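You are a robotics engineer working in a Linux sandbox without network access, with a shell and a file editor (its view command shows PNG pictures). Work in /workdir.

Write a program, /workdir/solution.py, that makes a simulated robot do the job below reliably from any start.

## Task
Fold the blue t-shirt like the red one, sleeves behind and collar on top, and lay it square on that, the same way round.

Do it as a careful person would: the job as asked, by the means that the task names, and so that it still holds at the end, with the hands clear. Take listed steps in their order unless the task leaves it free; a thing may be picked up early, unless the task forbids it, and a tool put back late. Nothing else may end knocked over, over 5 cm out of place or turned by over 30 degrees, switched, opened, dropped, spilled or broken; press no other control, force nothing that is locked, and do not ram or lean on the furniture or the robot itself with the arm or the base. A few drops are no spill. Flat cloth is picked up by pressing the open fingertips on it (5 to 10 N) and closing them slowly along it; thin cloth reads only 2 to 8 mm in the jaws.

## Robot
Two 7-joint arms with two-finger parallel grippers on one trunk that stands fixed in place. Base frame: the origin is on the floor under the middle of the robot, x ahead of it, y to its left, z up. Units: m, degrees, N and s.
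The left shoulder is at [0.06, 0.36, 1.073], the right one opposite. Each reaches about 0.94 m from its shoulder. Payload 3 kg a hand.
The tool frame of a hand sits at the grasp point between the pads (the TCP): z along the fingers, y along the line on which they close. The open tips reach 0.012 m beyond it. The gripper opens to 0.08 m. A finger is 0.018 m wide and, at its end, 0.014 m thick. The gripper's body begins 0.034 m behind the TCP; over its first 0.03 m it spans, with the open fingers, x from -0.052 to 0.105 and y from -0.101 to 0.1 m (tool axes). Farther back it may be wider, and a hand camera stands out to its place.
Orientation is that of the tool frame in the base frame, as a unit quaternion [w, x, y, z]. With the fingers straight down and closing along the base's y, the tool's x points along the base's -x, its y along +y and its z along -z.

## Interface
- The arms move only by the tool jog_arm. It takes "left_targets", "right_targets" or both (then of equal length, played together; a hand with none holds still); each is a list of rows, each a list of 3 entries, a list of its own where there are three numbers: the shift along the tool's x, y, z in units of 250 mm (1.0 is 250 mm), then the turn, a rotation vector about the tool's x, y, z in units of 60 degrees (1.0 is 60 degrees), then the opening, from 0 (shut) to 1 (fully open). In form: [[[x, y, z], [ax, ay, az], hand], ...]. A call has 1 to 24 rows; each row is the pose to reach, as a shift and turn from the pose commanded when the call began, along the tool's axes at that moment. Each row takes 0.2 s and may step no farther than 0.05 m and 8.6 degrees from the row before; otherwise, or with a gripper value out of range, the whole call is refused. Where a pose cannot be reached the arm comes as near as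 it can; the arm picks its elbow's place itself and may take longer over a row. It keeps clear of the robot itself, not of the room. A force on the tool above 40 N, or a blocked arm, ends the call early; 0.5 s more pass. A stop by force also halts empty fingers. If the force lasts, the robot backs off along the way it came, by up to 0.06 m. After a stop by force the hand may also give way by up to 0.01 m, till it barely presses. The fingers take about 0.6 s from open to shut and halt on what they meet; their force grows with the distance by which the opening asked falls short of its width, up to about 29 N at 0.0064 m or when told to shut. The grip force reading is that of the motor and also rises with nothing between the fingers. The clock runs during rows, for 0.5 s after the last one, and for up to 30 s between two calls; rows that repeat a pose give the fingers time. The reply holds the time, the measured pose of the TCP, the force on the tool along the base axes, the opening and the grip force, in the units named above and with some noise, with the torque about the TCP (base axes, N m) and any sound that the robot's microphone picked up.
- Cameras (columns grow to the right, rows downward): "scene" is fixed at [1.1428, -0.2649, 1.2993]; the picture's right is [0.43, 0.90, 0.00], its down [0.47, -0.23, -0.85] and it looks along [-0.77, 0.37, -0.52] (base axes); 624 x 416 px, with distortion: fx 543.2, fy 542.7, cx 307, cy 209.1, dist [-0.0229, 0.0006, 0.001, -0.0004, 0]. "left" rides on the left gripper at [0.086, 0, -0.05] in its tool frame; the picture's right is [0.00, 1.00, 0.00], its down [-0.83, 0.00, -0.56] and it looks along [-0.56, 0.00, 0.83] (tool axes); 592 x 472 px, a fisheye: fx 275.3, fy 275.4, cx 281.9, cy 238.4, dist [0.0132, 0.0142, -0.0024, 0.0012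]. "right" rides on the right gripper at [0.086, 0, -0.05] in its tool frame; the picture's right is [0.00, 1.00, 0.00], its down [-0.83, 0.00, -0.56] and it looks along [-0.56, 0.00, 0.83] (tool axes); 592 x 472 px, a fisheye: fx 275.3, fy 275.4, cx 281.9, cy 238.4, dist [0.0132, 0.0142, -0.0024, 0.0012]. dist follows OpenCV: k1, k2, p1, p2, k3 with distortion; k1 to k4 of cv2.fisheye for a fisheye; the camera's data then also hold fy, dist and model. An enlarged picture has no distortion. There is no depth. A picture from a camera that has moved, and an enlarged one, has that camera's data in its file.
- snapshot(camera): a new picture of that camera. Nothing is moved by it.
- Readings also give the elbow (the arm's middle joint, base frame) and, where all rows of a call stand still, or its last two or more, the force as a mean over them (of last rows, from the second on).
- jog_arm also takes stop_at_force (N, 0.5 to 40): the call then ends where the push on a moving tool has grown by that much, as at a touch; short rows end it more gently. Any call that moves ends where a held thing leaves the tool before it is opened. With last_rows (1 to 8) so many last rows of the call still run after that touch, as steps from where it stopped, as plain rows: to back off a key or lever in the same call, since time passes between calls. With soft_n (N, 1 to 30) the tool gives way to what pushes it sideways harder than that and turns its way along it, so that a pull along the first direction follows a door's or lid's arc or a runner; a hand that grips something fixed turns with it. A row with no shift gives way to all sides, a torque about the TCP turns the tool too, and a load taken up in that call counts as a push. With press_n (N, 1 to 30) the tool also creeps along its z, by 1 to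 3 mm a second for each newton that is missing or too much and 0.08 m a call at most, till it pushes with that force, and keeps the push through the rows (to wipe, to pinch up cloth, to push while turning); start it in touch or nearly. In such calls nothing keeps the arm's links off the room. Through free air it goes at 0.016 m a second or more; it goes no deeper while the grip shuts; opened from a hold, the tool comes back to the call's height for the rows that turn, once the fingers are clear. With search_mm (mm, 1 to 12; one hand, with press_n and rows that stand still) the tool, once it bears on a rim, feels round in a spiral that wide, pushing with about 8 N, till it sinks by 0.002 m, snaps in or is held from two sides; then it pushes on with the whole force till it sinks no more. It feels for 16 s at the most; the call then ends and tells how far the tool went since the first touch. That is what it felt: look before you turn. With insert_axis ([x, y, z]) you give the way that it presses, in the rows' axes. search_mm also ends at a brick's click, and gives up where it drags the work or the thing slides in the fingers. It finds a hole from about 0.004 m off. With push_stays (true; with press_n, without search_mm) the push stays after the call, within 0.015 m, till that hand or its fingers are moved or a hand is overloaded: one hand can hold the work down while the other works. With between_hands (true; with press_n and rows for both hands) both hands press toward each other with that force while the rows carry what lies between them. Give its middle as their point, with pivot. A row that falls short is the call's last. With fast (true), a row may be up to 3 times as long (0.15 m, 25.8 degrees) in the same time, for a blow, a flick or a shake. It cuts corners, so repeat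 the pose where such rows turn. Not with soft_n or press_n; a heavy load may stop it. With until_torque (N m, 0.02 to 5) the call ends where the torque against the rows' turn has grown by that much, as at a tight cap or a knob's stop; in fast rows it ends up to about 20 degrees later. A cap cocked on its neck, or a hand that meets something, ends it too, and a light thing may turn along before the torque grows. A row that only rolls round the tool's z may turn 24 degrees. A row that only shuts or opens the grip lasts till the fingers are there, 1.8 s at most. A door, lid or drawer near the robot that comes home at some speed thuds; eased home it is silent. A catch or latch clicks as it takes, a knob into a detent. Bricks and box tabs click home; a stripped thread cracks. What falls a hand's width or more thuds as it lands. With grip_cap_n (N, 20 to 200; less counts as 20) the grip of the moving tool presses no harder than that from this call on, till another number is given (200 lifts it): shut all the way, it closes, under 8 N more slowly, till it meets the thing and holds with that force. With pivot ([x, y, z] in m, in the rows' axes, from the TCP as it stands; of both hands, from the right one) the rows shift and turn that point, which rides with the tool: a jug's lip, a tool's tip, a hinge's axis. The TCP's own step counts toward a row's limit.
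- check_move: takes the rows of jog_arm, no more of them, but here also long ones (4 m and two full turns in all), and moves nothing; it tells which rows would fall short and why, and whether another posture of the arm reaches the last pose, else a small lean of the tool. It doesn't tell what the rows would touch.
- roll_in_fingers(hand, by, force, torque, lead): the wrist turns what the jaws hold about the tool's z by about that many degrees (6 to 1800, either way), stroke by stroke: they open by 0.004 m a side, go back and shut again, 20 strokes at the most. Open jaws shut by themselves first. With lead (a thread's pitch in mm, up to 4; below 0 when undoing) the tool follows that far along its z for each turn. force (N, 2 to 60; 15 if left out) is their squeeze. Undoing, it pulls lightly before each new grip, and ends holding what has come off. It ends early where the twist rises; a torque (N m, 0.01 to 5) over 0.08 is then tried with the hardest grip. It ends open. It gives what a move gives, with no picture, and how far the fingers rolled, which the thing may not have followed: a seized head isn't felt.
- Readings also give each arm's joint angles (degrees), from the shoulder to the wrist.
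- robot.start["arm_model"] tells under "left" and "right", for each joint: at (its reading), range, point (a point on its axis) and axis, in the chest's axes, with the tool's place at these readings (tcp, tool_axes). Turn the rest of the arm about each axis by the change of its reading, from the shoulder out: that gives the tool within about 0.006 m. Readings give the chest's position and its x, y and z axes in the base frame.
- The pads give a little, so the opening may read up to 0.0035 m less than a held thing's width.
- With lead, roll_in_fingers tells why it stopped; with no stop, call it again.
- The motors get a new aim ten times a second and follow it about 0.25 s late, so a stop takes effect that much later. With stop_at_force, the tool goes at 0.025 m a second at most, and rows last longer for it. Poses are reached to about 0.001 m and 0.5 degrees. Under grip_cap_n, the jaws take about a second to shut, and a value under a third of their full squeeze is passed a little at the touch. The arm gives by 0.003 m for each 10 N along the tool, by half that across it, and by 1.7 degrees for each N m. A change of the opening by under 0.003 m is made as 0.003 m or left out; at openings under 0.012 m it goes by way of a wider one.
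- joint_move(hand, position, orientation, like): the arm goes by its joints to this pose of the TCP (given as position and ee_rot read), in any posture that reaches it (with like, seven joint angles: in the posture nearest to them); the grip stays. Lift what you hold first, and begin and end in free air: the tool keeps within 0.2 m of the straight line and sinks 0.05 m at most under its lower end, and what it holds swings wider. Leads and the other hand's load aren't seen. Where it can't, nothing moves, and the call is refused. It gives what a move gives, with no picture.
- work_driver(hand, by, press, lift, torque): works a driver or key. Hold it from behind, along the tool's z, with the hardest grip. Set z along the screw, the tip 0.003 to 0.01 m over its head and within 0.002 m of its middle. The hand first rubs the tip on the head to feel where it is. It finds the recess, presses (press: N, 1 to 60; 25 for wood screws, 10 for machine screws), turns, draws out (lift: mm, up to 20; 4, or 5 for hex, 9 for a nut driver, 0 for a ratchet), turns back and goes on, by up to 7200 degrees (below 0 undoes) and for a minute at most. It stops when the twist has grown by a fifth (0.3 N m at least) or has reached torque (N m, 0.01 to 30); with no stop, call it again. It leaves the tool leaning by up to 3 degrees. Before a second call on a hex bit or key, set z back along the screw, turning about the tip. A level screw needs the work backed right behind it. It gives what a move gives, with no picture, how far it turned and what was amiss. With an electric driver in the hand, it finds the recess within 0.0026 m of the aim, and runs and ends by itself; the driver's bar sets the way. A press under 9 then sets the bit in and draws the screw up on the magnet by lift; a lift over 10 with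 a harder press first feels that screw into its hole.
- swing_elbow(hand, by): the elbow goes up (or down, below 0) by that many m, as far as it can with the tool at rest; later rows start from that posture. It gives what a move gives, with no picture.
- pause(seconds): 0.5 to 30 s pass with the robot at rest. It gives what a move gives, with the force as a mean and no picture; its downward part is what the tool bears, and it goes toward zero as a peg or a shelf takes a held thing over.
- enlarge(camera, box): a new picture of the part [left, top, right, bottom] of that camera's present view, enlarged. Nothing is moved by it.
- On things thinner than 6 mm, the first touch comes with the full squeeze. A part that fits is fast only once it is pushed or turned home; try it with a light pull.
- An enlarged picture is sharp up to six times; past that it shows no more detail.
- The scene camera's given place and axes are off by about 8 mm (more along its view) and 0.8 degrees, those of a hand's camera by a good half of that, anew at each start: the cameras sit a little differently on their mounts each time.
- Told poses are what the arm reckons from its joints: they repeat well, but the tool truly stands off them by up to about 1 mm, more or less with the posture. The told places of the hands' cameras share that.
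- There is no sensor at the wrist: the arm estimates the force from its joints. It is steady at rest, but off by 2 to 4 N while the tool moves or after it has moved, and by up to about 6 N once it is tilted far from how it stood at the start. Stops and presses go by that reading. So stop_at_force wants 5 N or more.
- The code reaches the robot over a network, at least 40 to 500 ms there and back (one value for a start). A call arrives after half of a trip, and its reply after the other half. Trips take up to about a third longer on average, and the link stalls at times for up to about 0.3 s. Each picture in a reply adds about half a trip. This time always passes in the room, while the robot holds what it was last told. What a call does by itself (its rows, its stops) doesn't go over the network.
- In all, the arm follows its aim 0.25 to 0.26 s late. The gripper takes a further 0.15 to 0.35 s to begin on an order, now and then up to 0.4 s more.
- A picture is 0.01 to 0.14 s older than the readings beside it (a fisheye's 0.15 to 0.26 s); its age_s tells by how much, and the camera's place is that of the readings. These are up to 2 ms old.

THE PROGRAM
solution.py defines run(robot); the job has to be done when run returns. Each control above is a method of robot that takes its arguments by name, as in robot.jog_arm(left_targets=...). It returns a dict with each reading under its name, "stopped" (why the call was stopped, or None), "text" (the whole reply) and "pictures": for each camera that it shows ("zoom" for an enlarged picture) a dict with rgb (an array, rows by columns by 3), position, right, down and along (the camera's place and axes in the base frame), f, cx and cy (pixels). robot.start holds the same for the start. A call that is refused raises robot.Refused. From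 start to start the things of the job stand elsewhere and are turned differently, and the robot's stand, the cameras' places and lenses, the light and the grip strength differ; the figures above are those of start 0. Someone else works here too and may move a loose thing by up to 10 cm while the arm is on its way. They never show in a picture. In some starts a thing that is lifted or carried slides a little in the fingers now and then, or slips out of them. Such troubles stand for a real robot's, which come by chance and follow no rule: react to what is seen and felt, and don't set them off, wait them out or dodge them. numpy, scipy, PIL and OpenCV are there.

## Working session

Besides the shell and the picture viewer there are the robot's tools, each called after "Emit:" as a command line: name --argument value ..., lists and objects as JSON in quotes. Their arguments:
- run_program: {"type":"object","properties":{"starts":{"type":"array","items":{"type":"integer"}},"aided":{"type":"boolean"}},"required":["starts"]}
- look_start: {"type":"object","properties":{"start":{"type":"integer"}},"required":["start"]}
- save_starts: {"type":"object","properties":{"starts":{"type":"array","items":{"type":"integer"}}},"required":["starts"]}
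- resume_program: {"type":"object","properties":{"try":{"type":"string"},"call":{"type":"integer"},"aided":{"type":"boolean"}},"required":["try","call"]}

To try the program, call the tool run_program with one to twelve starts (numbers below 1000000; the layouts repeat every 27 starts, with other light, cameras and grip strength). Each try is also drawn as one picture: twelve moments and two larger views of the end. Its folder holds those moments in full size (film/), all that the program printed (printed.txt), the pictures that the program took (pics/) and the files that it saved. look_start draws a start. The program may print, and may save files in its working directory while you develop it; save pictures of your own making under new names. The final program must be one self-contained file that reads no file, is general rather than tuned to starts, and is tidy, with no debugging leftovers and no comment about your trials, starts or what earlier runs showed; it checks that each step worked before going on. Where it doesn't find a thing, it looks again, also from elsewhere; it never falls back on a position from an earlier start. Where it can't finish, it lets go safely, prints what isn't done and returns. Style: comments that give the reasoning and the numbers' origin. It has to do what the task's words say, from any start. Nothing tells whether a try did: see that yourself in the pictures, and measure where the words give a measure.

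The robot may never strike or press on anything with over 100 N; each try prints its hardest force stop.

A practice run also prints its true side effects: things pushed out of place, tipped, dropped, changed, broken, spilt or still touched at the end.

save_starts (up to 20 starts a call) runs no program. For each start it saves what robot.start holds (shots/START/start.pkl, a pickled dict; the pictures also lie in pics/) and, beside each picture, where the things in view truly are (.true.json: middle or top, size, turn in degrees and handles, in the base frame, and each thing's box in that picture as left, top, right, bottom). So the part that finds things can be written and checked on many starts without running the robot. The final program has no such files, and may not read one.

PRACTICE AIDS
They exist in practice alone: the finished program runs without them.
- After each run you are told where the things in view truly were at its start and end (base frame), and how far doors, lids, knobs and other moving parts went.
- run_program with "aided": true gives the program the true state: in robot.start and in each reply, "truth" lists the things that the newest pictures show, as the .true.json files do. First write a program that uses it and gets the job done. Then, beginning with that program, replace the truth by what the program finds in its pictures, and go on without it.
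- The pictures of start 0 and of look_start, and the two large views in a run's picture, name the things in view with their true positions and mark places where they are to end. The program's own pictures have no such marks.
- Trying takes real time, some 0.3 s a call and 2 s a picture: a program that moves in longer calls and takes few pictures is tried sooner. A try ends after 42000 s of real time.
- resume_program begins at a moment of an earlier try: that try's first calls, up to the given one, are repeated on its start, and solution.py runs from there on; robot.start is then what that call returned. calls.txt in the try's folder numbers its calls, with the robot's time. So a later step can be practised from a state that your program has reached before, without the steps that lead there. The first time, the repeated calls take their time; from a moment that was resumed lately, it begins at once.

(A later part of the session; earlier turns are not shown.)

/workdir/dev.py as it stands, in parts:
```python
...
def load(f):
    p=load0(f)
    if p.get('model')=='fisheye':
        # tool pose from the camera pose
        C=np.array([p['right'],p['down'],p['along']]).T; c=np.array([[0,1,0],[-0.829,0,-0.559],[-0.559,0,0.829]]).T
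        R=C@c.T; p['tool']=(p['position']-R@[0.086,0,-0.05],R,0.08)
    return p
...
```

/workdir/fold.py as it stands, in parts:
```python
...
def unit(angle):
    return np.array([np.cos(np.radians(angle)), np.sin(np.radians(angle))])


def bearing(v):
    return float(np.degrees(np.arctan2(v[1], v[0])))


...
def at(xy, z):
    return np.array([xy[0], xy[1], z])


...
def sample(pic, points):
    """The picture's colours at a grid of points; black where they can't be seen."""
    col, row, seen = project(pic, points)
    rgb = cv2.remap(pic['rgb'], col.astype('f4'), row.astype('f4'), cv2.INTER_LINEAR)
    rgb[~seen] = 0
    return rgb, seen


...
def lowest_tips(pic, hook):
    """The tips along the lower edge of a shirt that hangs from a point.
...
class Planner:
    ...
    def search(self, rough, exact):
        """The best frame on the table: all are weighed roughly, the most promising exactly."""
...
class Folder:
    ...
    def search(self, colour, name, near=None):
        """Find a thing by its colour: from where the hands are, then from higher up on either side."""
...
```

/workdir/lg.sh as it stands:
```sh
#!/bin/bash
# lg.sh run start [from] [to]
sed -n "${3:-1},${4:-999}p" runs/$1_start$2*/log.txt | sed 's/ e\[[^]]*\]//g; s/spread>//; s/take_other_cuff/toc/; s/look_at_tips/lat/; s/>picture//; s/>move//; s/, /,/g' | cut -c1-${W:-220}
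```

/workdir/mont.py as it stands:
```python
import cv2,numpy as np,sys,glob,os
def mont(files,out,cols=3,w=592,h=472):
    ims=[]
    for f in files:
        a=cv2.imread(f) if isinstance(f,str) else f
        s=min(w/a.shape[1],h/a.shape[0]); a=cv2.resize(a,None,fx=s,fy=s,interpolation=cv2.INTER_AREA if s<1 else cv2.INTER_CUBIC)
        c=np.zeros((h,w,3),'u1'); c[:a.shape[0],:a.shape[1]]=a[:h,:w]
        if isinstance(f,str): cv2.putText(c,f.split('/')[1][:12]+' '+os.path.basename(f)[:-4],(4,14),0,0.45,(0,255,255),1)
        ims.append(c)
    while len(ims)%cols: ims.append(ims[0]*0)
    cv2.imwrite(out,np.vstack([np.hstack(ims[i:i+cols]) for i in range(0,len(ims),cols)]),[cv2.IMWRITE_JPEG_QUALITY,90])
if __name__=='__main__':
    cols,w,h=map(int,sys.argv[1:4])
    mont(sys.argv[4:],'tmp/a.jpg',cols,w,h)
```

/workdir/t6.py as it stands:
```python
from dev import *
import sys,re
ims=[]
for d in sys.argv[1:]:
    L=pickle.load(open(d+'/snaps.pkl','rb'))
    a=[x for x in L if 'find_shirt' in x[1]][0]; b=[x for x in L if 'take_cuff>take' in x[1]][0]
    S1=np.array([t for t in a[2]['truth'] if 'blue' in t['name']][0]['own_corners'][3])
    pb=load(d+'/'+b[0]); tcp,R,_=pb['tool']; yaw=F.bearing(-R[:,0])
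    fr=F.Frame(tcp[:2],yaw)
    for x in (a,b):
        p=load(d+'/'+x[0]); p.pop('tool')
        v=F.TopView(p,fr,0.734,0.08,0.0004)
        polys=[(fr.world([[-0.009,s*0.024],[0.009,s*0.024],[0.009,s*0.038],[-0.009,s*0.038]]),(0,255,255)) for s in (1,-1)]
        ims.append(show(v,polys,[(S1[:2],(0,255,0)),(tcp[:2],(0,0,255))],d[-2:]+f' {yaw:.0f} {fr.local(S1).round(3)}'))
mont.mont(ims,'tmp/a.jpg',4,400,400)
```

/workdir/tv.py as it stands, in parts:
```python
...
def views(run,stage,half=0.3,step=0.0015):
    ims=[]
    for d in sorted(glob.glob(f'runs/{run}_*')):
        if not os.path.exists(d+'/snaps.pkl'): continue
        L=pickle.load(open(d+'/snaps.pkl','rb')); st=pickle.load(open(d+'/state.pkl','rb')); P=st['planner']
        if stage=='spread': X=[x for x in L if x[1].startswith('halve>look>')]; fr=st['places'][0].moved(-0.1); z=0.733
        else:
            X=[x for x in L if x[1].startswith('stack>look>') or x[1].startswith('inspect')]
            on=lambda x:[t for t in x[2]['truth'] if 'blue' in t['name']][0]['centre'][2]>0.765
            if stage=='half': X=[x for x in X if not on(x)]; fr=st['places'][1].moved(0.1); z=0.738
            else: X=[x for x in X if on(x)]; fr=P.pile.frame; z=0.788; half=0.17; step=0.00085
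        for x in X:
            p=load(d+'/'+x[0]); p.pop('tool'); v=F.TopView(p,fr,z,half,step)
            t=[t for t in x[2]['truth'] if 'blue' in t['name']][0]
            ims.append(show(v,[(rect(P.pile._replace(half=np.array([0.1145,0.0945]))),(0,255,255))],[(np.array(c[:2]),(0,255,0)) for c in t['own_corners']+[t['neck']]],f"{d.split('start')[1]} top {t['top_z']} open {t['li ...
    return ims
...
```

View /workdir/tmp/a.jpg

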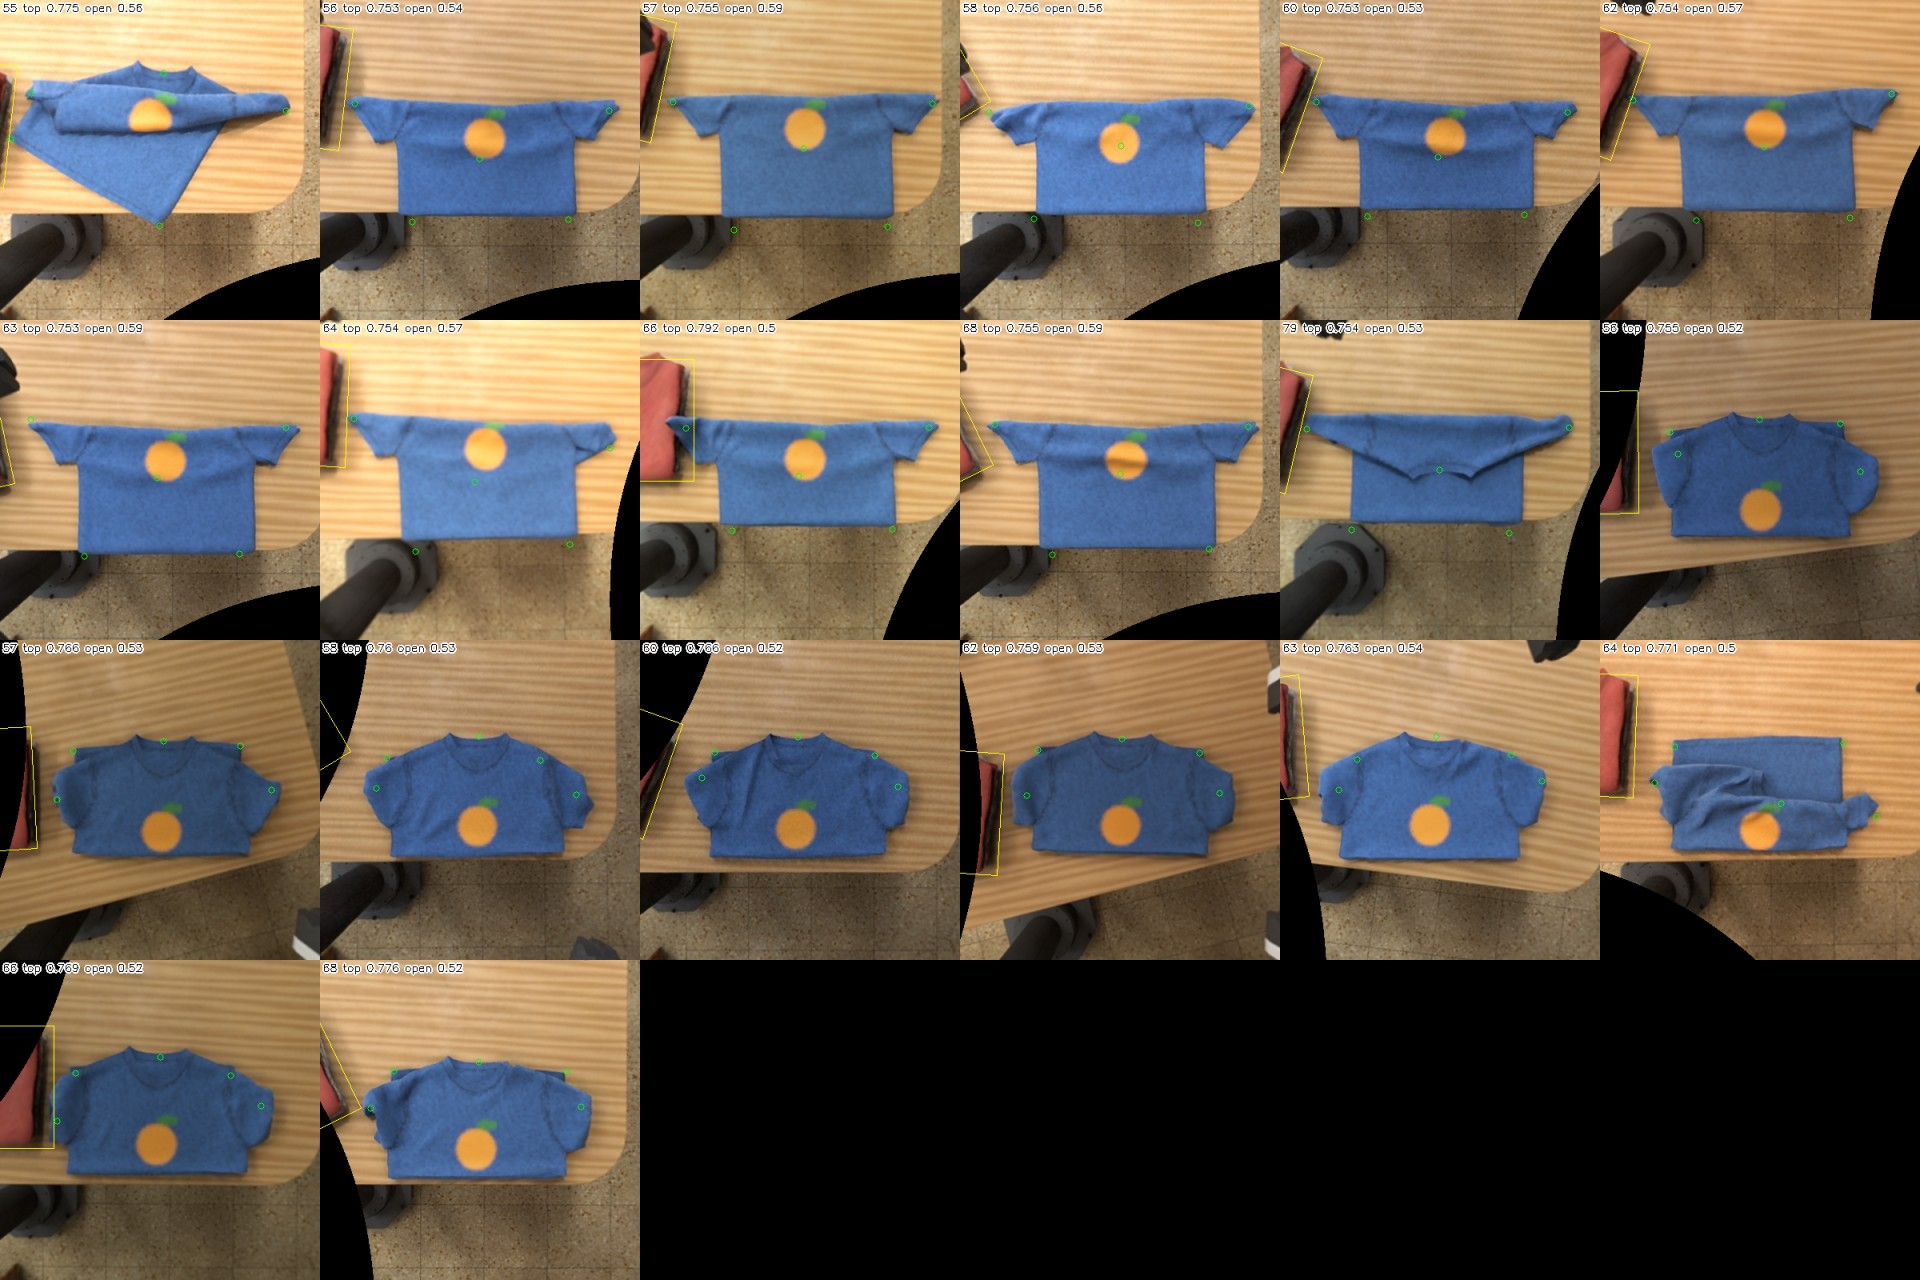

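```bash
cd /workdir && python3 tv.py 018 parcel; cp tmp/a.jpg tmp/b.jpg; sed -i 's/for x in (a,b):/for x in (b,):/' t6.py; python3 t6.py runs/018_*; for d in runs/018_*; do echo ${d: -2} $(grep "take_cuff>take>\(press\|stay\)" $d/log.txt | sed 's/.* t=\([0-9.]*\) .* l\[[^,]*,[^,]*, \([0-9.]*\)\] \(F[-0-9.]*\) \(w[0-9.]*\).* r\[.*/t\1 z\2 \3 \4 |/') $(grep -m1 "hang>" $d/log.txt | grep -o "w0[0-9.]*" | head -1); done
```

```text
55 t59.7 z0.747 F3.4 w0.0479 | t61.3 z0.746 F8.1 w0.0479 | t64.9 z0.746 F9.2 w0.005 | w0.0047
56 t53.1 z0.744 F4.1 w0.0481 | t54.6 z0.744 F9.3 w0.0478 | t57.3 z0.744 F8.5 w0.0037 | w0.0037
57 t50.1 z0.749 F5.7 w0.0479 | t51.7 z0.748 F10.3 w0.0479 | t58.9 z0.747 F8.4 w0.0044 | w0.0026
58 t46.9 z0.745 F6.3 w0.0479 | t48.5 z0.745 F7.5 w0.0479 | t55.8 z0.744 F8.1 w0.0061 | w0.0053
60 t44.5 z0.744 F2.6 w0.0481 | t46.0 z0.744 F5.2 w0.0477 | t47.8 z0.744 F5.1 w0.0033 | w0.0033
62 t52.4 z0.748 F6.4 w0.0481 | t53.9 z0.747 F9.2 w0.0481 | t61.0 z0.745 F10.1 w0.0044 | w0.0044
63 t42.9 z0.745 F1.4 w0.048 | t44.4 z0.744 F9.7 w0.048 | t47.6 z0.744 F7.8 w0.0031 | w0.0031
64 t61.2 z0.744 F9.7 w0.0479 | t62.9 z0.744 F9.2 w0.0479 | t70.4 z0.744 F8.3 w0.0061 | w0.0037
66 t43.1 z0.745 F0.6 w0.048 | t44.5 z0.744 F8.0 w0.0483 | t47.6 z0.744 F8.6 w0.0035 | w0.0035
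68 t44.1 z0.747 F2.5 w0.0479 | t45.5 z0.743 F8.5 w0.0479 | t46.9 z0.743 F9.3 w0.0479 | t48.8 z0.743 F8.9 w0.0038 | w0.0038
74 t40.4 z0.75 F6.2 w0.0479 | t41.8 z0.75 F8.1 w0.0479 | t49.1 z0.75 F7.6 w0.0083 | w0.0
79 t38.5 z0.749 F5.3 w0.0479 | t39.9 z0.748 F9.4 w0.0479 | t46.4 z0.747 F8.2 w0.0072 | w0.0049
```

View /workdir/tmp/b.jpg

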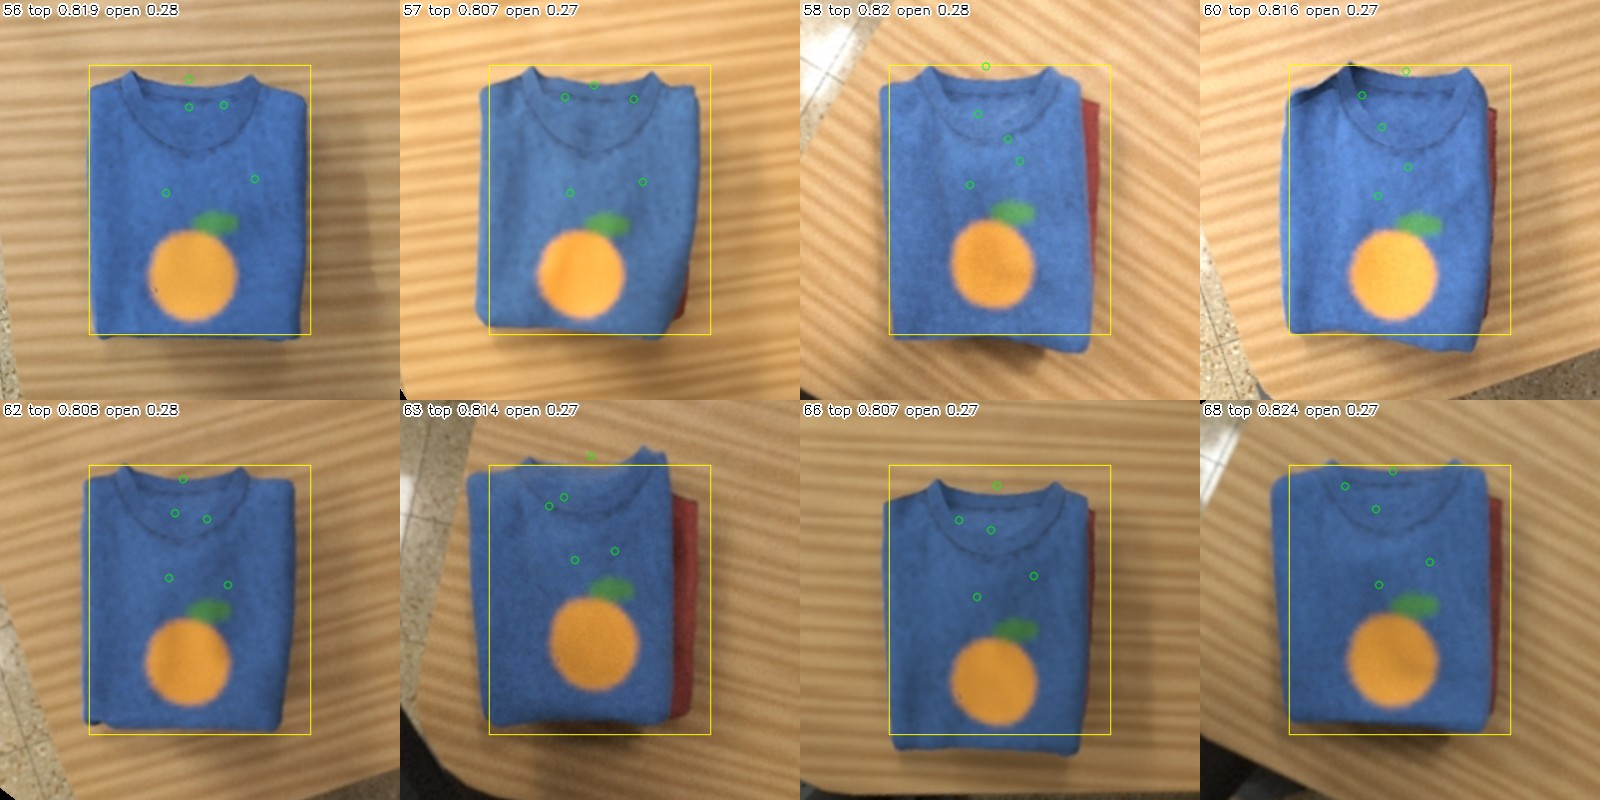

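View /workdir/tmp/a.jpg

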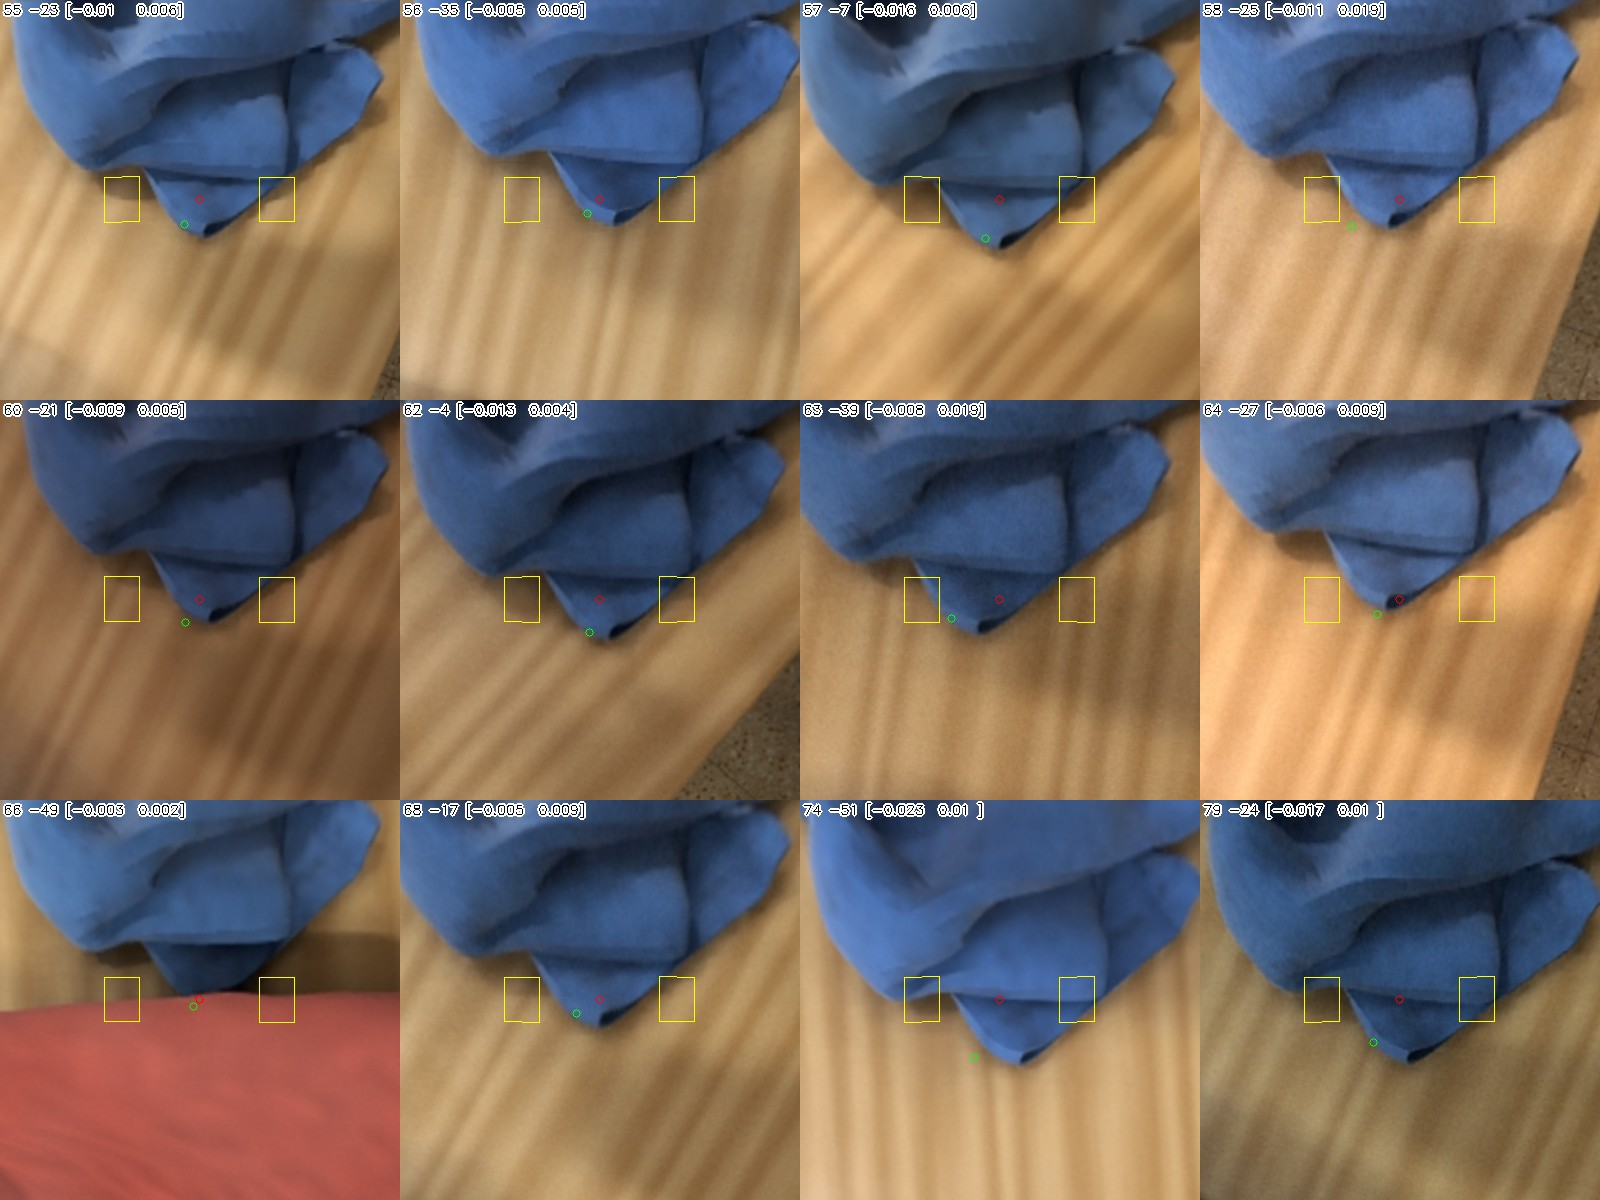

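```bash
cd /workdir && python3 - <<'E'
from dev import *
ims=[]
for k in range(0,24):
    f=glob.glob(f'shots/{k}/**/*_left.png',recursive=True)[0]
    a=cv2.imread(f)[250:420,80:500]; ims.append(a)
mont.mont(ims,'tmp/a.jpg',4,480,195)
E
```

```text
(no output)
```

View /workdir/tmp/a.jpg

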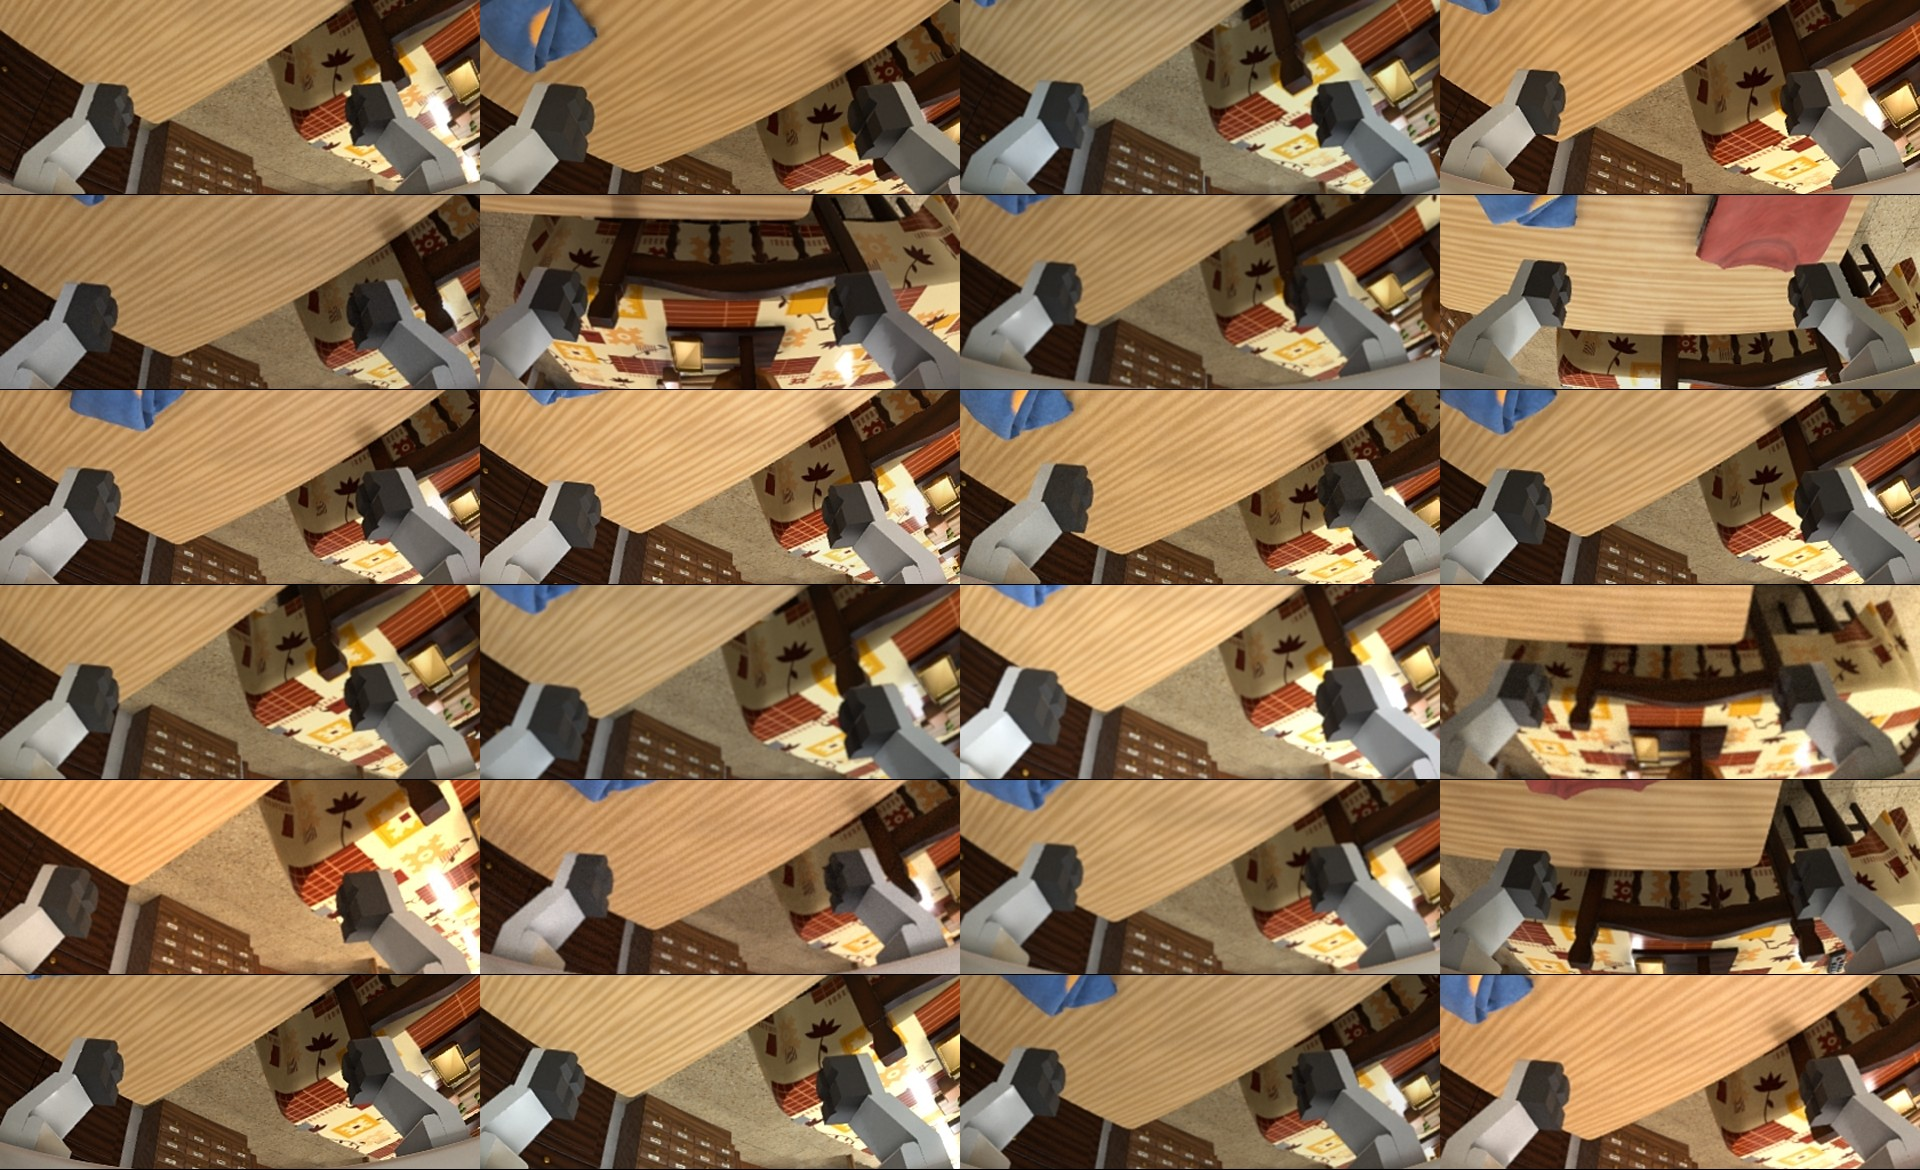

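```bash
cd /workdir && ./lg.sh 018 64 33 | cut -c1-190; python3 mont.py 4 480 380 $(./lg.sh 018 64 | grep -o "pics/[0-9]*_[a-z]*.png halve.*" | cut -d' ' -f1 | sed 's#^#runs/018_start64/#') runs/018_start64/film/{06,07,08,09,10}*
```

```text
33 [405] t=70.4 take_cuff>take>stay n2 l[0.528,0.038,0.744] F8.3 w0.0061 r[0.362,-0.569,1.088] F1.0 w0.0801 
34 [539] t=75.5 hang n21 l[0.49,0.1,1.416] F-0.8 w0.0037 r[0.362,-0.569,1.088] F0.4 w0.0801 
35 [619] t=80.5 take_hanging_tip>lat n8F l[0.49,0.1,1.415] F1.3 w0.0037 r[0.425,-0.203,0.937] F2.1 w0.0801 
   36 pics/046_right.png take_hanging_tip>lat [[0.493,0.112,1.063],[0.484,0.09,0.911],[0.529,0.067,0.949],[0.487,0.105,1.406]] [0.529,0.136,1.175] 0.13 1.417
37 [651] t=82.3 take_hanging_tip>lat n2F l[0.49,0.1,1.415] F1.0 w0.0037 r[0.524,-0.208,0.936] F0.8 w0.0801 
   38 pics/049_right.png take_hanging_tip>lat [[0.493,0.112,1.063],[0.484,0.091,0.911],[0.529,0.068,0.949],[0.488,0.105,1.406]] [0.53,0.136,1.175] 0.13 1.417
39 [681] t=84.3 take_hanging_tip>lat n2F l[0.49,0.1,1.415] F-0.1 w0.0037 r[0.616,-0.182,0.935] F4.0 w0.0801 
   40 pics/051_right.png take_hanging_tip>lat [[0.494,0.113,1.063],[0.484,0.092,0.911],[0.529,0.068,0.949],[0.487,0.106,1.407]] [0.53,0.136,1.175] 0.13 1.417
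lowest [-0.005 -0.009 -0.501] sleeve [ 0.048 -0.049 -0.475]
41 [723] t=87.0 take_hanging_tip>turn_holder n6 l[0.49,0.1,1.416] F-1.0 w0.0037 r[0.616,-0.183,0.935] F2.6 w0.0801 
42 [764] t=89.3 take_hanging_tip n3 l[0.491,0.1,1.415] F-0.5 w0.0037 r[0.556,-0.071,0.961] F2.9 w0.0801 
43 [808] t=91.9 take_hanging_tip n5 l[0.491,0.1,1.415] F-0.9 w0.0037 r[0.534,0.052,0.961] F3.1 w0.0801 
44 [853] t=94.4 take_hanging_tip>stay n1 l[0.491,0.1,1.415] F-1.0 w0.0037 r[0.534,0.052,0.961] F2.6 w0.0019 
45 [959] t=99.2 swing_level n19 l[0.352,0.046,1.13] F1.5 w0.0037 r[0.663,-0.273,1.129] F-0.8 w0.0019 
46 [1058] t=102.8 move n13 l[0.531,0.222,0.776] F1.0 w0.0037 r[0.841,-0.099,0.777] F0.0 w0.0019 
47 [1100] t=104.3 release>stay n1 l[0.531,0.221,0.776] F1.0 w0.0398 r[0.842,-0.099,0.778] F1.1 w0.0399 
48 [1132] t=105.8 release n3 l[0.502,0.221,0.891] F-0.2 w0.0398 r[0.84,-0.128,0.892] F1.2 w0.0399 
49 [1136] t=108.7 halve>look>travel n6F l[0.363,0.57,1.091] F0.1 w0.0797 r[0.579,0.047,1.075] F0.1 w0.0799 
   50 pics/065_right.png halve>look [[0.434,-0.016,0.634],[0.646,-0.215,0.641],[0.827,-0.144,0.732],[0.533,0.239,0.733]] [0.606,-0.006,0.732] 0.57 0.754
51 [1140] t=112.5 halve>take>travel n8F l[0.533,0.084,0.827] F1.0 w0.0398 r[0.731,-0.106,0.828] F0.5 w0.0399 
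   52 pics/067_left.png halve>take [[0.434,-0.016,0.634],[0.646,-0.215,0.641],[0.827,-0.144,0.732],[0.533,0.239,0.733]] [0.606,-0.006,0.732] 0.57 0.754
   53 pics/068_right.png halve>take [[0.434,-0.016,0.634],[0.646,-0.215,0.641],[0.827,-0.144,0.732],[0.533,0.239,0.733]] [0.606,-0.006,0.732] 0.57 0.754
54 [1164] t=116.1 halve>take n3 l[0.532,0.082,0.755] F2.1 w0.0398 r[0.731,-0.106,0.752] F2.0 w0.0399 
55 [1203] t=117.8 halve>take>press>stay n4 l[0.532,0.082,0.746] F2.9 w0.0398 r[0.732,-0.106,0.746] F5.4 w0.0396 
56 [1254] t=119.5 halve>take>press>stay n4 l[0.533,0.082,0.744] F9.7 w0.0398 r[0.732,-0.106,0.746] F9.3 w0.0394 
57 [1480] t=126.3 halve>take>stay n2 l[0.534,0.082,0.744] F11.1 w0.0085 r[0.733,-0.105,0.746] F9.8 w0.0061 
58 [1620] t=130.8 halve>carry_and_lay n18 l[0.626,0.216,1.014] F1.4 w0.0037 r[0.82,0.015,1.013] F0.2 w0.0049 
59 [1661] t=132.6 halve>pause n0 l[0.626,0.216,1.014] F1.4 w0.0037 r[0.82,0.015,1.013] F0.3 w0.0049 
60 [1753] t=136.2 halve n13 l[0.454,0.052,0.755] F2.3 w0.0037 r[0.648,-0.15,0.756] F1.4 w0.0049 
61 [1797] t=137.7 halve>release>stay n1 l[0.454,0.052,0.756] F1.9 w0.0238 r[0.648,-0.15,0.756] F1.6 w0.024 
62 [1824] t=139.2 halve>release n3 l[0.426,0.052,0.871] F0.8 w0.0238 r[0.647,-0.18,0.871] F1.0 w0.024 
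63 [1826] t=141.8 stack>look_at_pile>look>travel n8F l[0.544,0.33,1.016] F-0.9 w0.0796 r[0.362,-0.571,1.09] F1.7 w0.0799 
   64 pics/082_left.png stack>look_at_pile>look [[0.58,0.199,0.732],[0.804,-0.025,0.734],[0.748,-0.165,0.732],[0.506,0.179,0.736]] [0.641,-0.019,0.739] 0.5 0.771
65 [1829] t=144.4 stack>look>travel n4F l[0.667,0.054,1.077] F-0.6 w0.0796 r[0.363,-0.573,1.09] F-0.1 w0.0799 
   66 pics/085_left.png stack>look [[0.58,0.199,0.732],[0.804,-0.025,0.734],[0.748,-0.165,0.732],[0.506,0.179,0.736]] [0.641,-0.019,0.739] 0.5 0.771
the collar does not show; trying again
67 [1832] t=146.3 put_down>stay n1 l[0.667,0.055,1.077] F-0.4 w0.0796 r[0.363,-0.573,1.09] F-0.2 w0.0799 
68 [1832] t=147.5 put_down>part_arms n1 l[0.667,0.055,1.077] F-0.5 w0.0796 r[0.363,-0.573,1.09] F1.2 w0.0799 
69 [1833] t=148.8 put_down>part_arms n0 l[0.667,0.055,1.077] F-0.5 w0.0796 r[0.364,-0.573,1.09] F1.4 w0.0799 
70 [1835] t=151.5 put_down>part_arms n8F l[0.361,0.571,1.089] F1.1 w0.0796 r[0.364,-0.571,1.09] F1.7 w0.0799 
71 [1836] t=153.1 put_down>part_arms n0 l[0.362,0.571,1.09] F0.4 w0.0796 r[0.364,-0.573,1.09] F-1.5 w0.0799 
```

View /workdir/tmp/a.jpg

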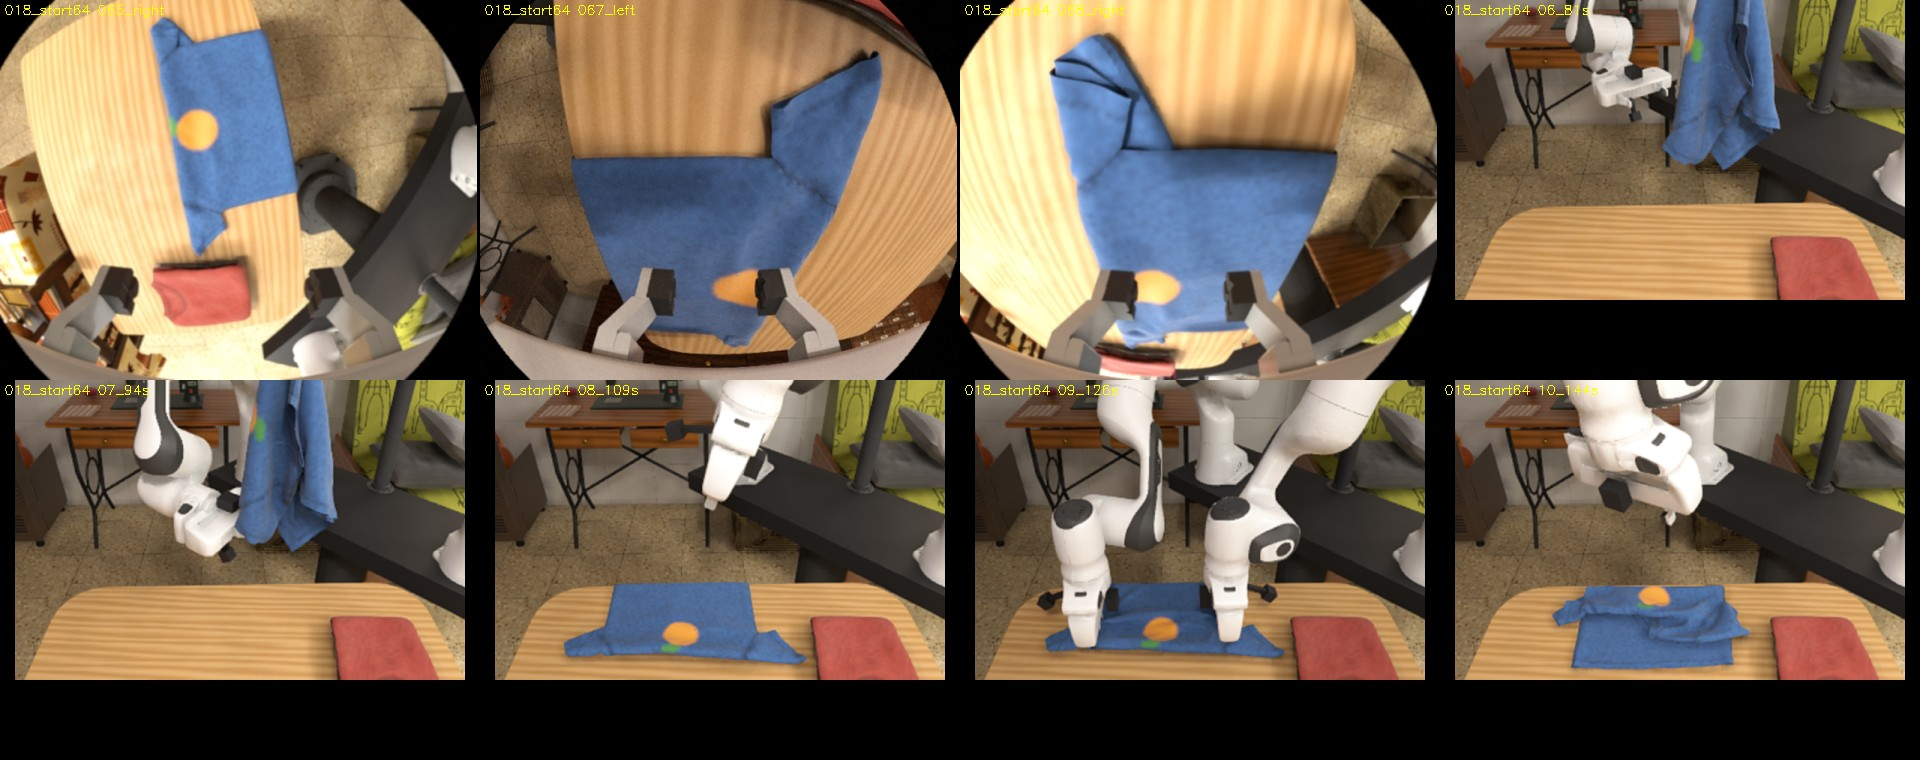

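```bash
cd /workdir && cat > t8.py <<'E'
from dev import *
import sys,re
from scipy.spatial.transform import Rotation as R
ims=[]
for d in sys.argv[1:]:
    T=open(d+'/log.txt').read().split('\n'); L=pickle.load(open(d+'/snaps.pkl','rb'))
    for i,l in enumerate(T):
        if l.startswith('lowest'):
            C=np.array(json.loads(re.search(r'\[\[.*\]\]',T[i-1]).group(0))); h='l' if '_right.png' in T[i-1] else 'r'
            hook=np.array(json.loads(re.search(r' %s(\[.*?\])'%h,T[i-2]).group(1)))
            S,H=(C[2],C[1]) if h=='l' else (C[3],C[0])
            w=[x for x in T[i+1:i+5] if 'take_hanging_tip>stay' in x]
            print(d[-2:],h,l,'| true H',(H-hook).round(3),'S',(S-hook).round(3),re.findall(r'w0[0-9.]*',w[0]) if w else '')
            for x in (T[i-5],T[i-3],T[i-1]):
                p=load(d+'/'+x.split()[1]); p.pop('tool')
                across=F.at(F.unit(F.bearing(hook-p['position'])+90),0)
                lat,drop=np.arange(0.14,-0.14,-0.001),np.arange(0.30,0.56,0.001)
                a=F.sample(p,hook+lat[None,:,None]*across-drop[:,None,None]*F.UP)[0][...,::-1].copy()
                for P,c in ((H,(0,255,255)),(S,(0,255,0))):
                    n=np.cross(across,F.UP); r=P-p['position']; q=p['position']+r*((hook-p['position'])@n)/(r@n)-hook
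                    cv2.circle(a,(int((0.14-q@across)*1000),int((-q[2]-0.30)*1000)),3,c,1)
                for t in F.lowest_tips(p,hook):
                    q=t-hook; cv2.drawMarker(a,(int((0.14-q@across)*1000),int((-q[2]-0.30)*1000)),(0,0,255),0,10,2)
                cv2.putText(a,d.split('start')[1]+h,(3,14),0,0.5,(0,0,255),2); ims.append(a)
mont.mont(ims,'tmp/a.jpg',9,210,195)
E
python3 t8.py runs/018_*
```

```text
55 l lowest [-0.009  0.054 -0.396] sleeve False | true H [ 0.053 -0.038 -0.334] S [-0.02   0.051 -0.393] ['w0.0047', 'w0.0043']
55 r lowest [-0.03  -0.013 -0.502] sleeve [ 0.027  0.021 -0.472] | true H [-0.036 -0.019 -0.506] S [ 0.035  0.021 -0.469] ['w0.004', 'w0.0043']
56 l lowest [-0.007 -0.018 -0.498] sleeve [ 0.056 -0.031 -0.474] | true H [-0.006 -0.02  -0.5  ] S [ 0.056 -0.022 -0.465] ['w0.0037', 'w0.0025']
57 l lowest [ 0.001 -0.002 -0.508] sleeve [ 0.064 -0.045 -0.489] | true H [ 0.004 -0.001 -0.512] S [ 0.064 -0.034 -0.483] ['w0.0026', 'w0.0026']
58 l lowest [ 0.051 -0.083 -0.428] sleeve False | true H [ 0.011  0.006 -0.371] S [ 0.06  -0.076 -0.422] ['w0.0053', 'w0.0025']
58 r lowest [-0.023 -0.003 -0.485] sleeve False | true H [-0.018 -0.006 -0.492] S [ 0.035  0.075 -0.466] 
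58 r lowest [ 0.027  0.143 -0.517] sleeve [ 0.047 -0.147 -0.43 ] | true H [-0.019  0.007 -0.493] S [ 0.075  0.031 -0.467] ['w0.0', 'w0.0025']
58 r lowest [ 0.002 -0.012 -0.485] sleeve [-0.08   0.048 -0.468] | true H [ 0.008 -0.015 -0.492] S [-0.066  0.046 -0.466] ['w0.0025', 'w0.0025']
60 l lowest [-0.019 -0.013 -0.496] sleeve [ 0.059 -0.039 -0.471] | true H [-0.022 -0.015 -0.499] S [ 0.061 -0.027 -0.462] ['w0.0033', 'w0.0026']
62 l lowest [-0.004 -0.001 -0.503] sleeve [ 0.074 -0.06  -0.488] | true H [-0.004 -0.002 -0.506] S [ 0.082 -0.052 -0.476] ['w0.0044', 'w0.0031']
63 l lowest [-0.019 -0.014 -0.508] sleeve [ 0.06  -0.035 -0.49 ] | true H [-0.023 -0.012 -0.497] S [ 0.058 -0.022 -0.471] ['w0.0031', 'w0.0024']
64 l lowest [-0.005 -0.009 -0.501] sleeve [ 0.048 -0.049 -0.475] | true H [-0.006 -0.008 -0.504] S [ 0.039 -0.032 -0.466] ['w0.0037', 'w0.0019']
66 l lowest [-0.003 -0.022 -0.512] sleeve [ 0.059 -0.019 -0.482] | true H [-0.004 -0.028 -0.512] S [ 0.057 -0.01  -0.472] ['w0.0032', 'w0.0026']
68 l lowest [-0.022 -0.    -0.505] sleeve [ 0.055 -0.038 -0.48 ] | true H [-0.024 -0.002 -0.503] S [ 0.06  -0.024 -0.465] ['w0.0038', 'w0.0027']
79 l lowest [ 0.034 -0.012 -0.378] sleeve False | true H [ 0.055 -0.094 -0.249] S [ 0.059  0.006 -0.358] ['w0.0049', 'w0.0027']
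79 r lowest [ 0.054  0.041 -0.512] sleeve [-0.039  0.003 -0.496] | true H [ 0.058  0.039 -0.512] S [-0.027 -0.001 -0.491] ['w0.0027', 'w0.0023']
```

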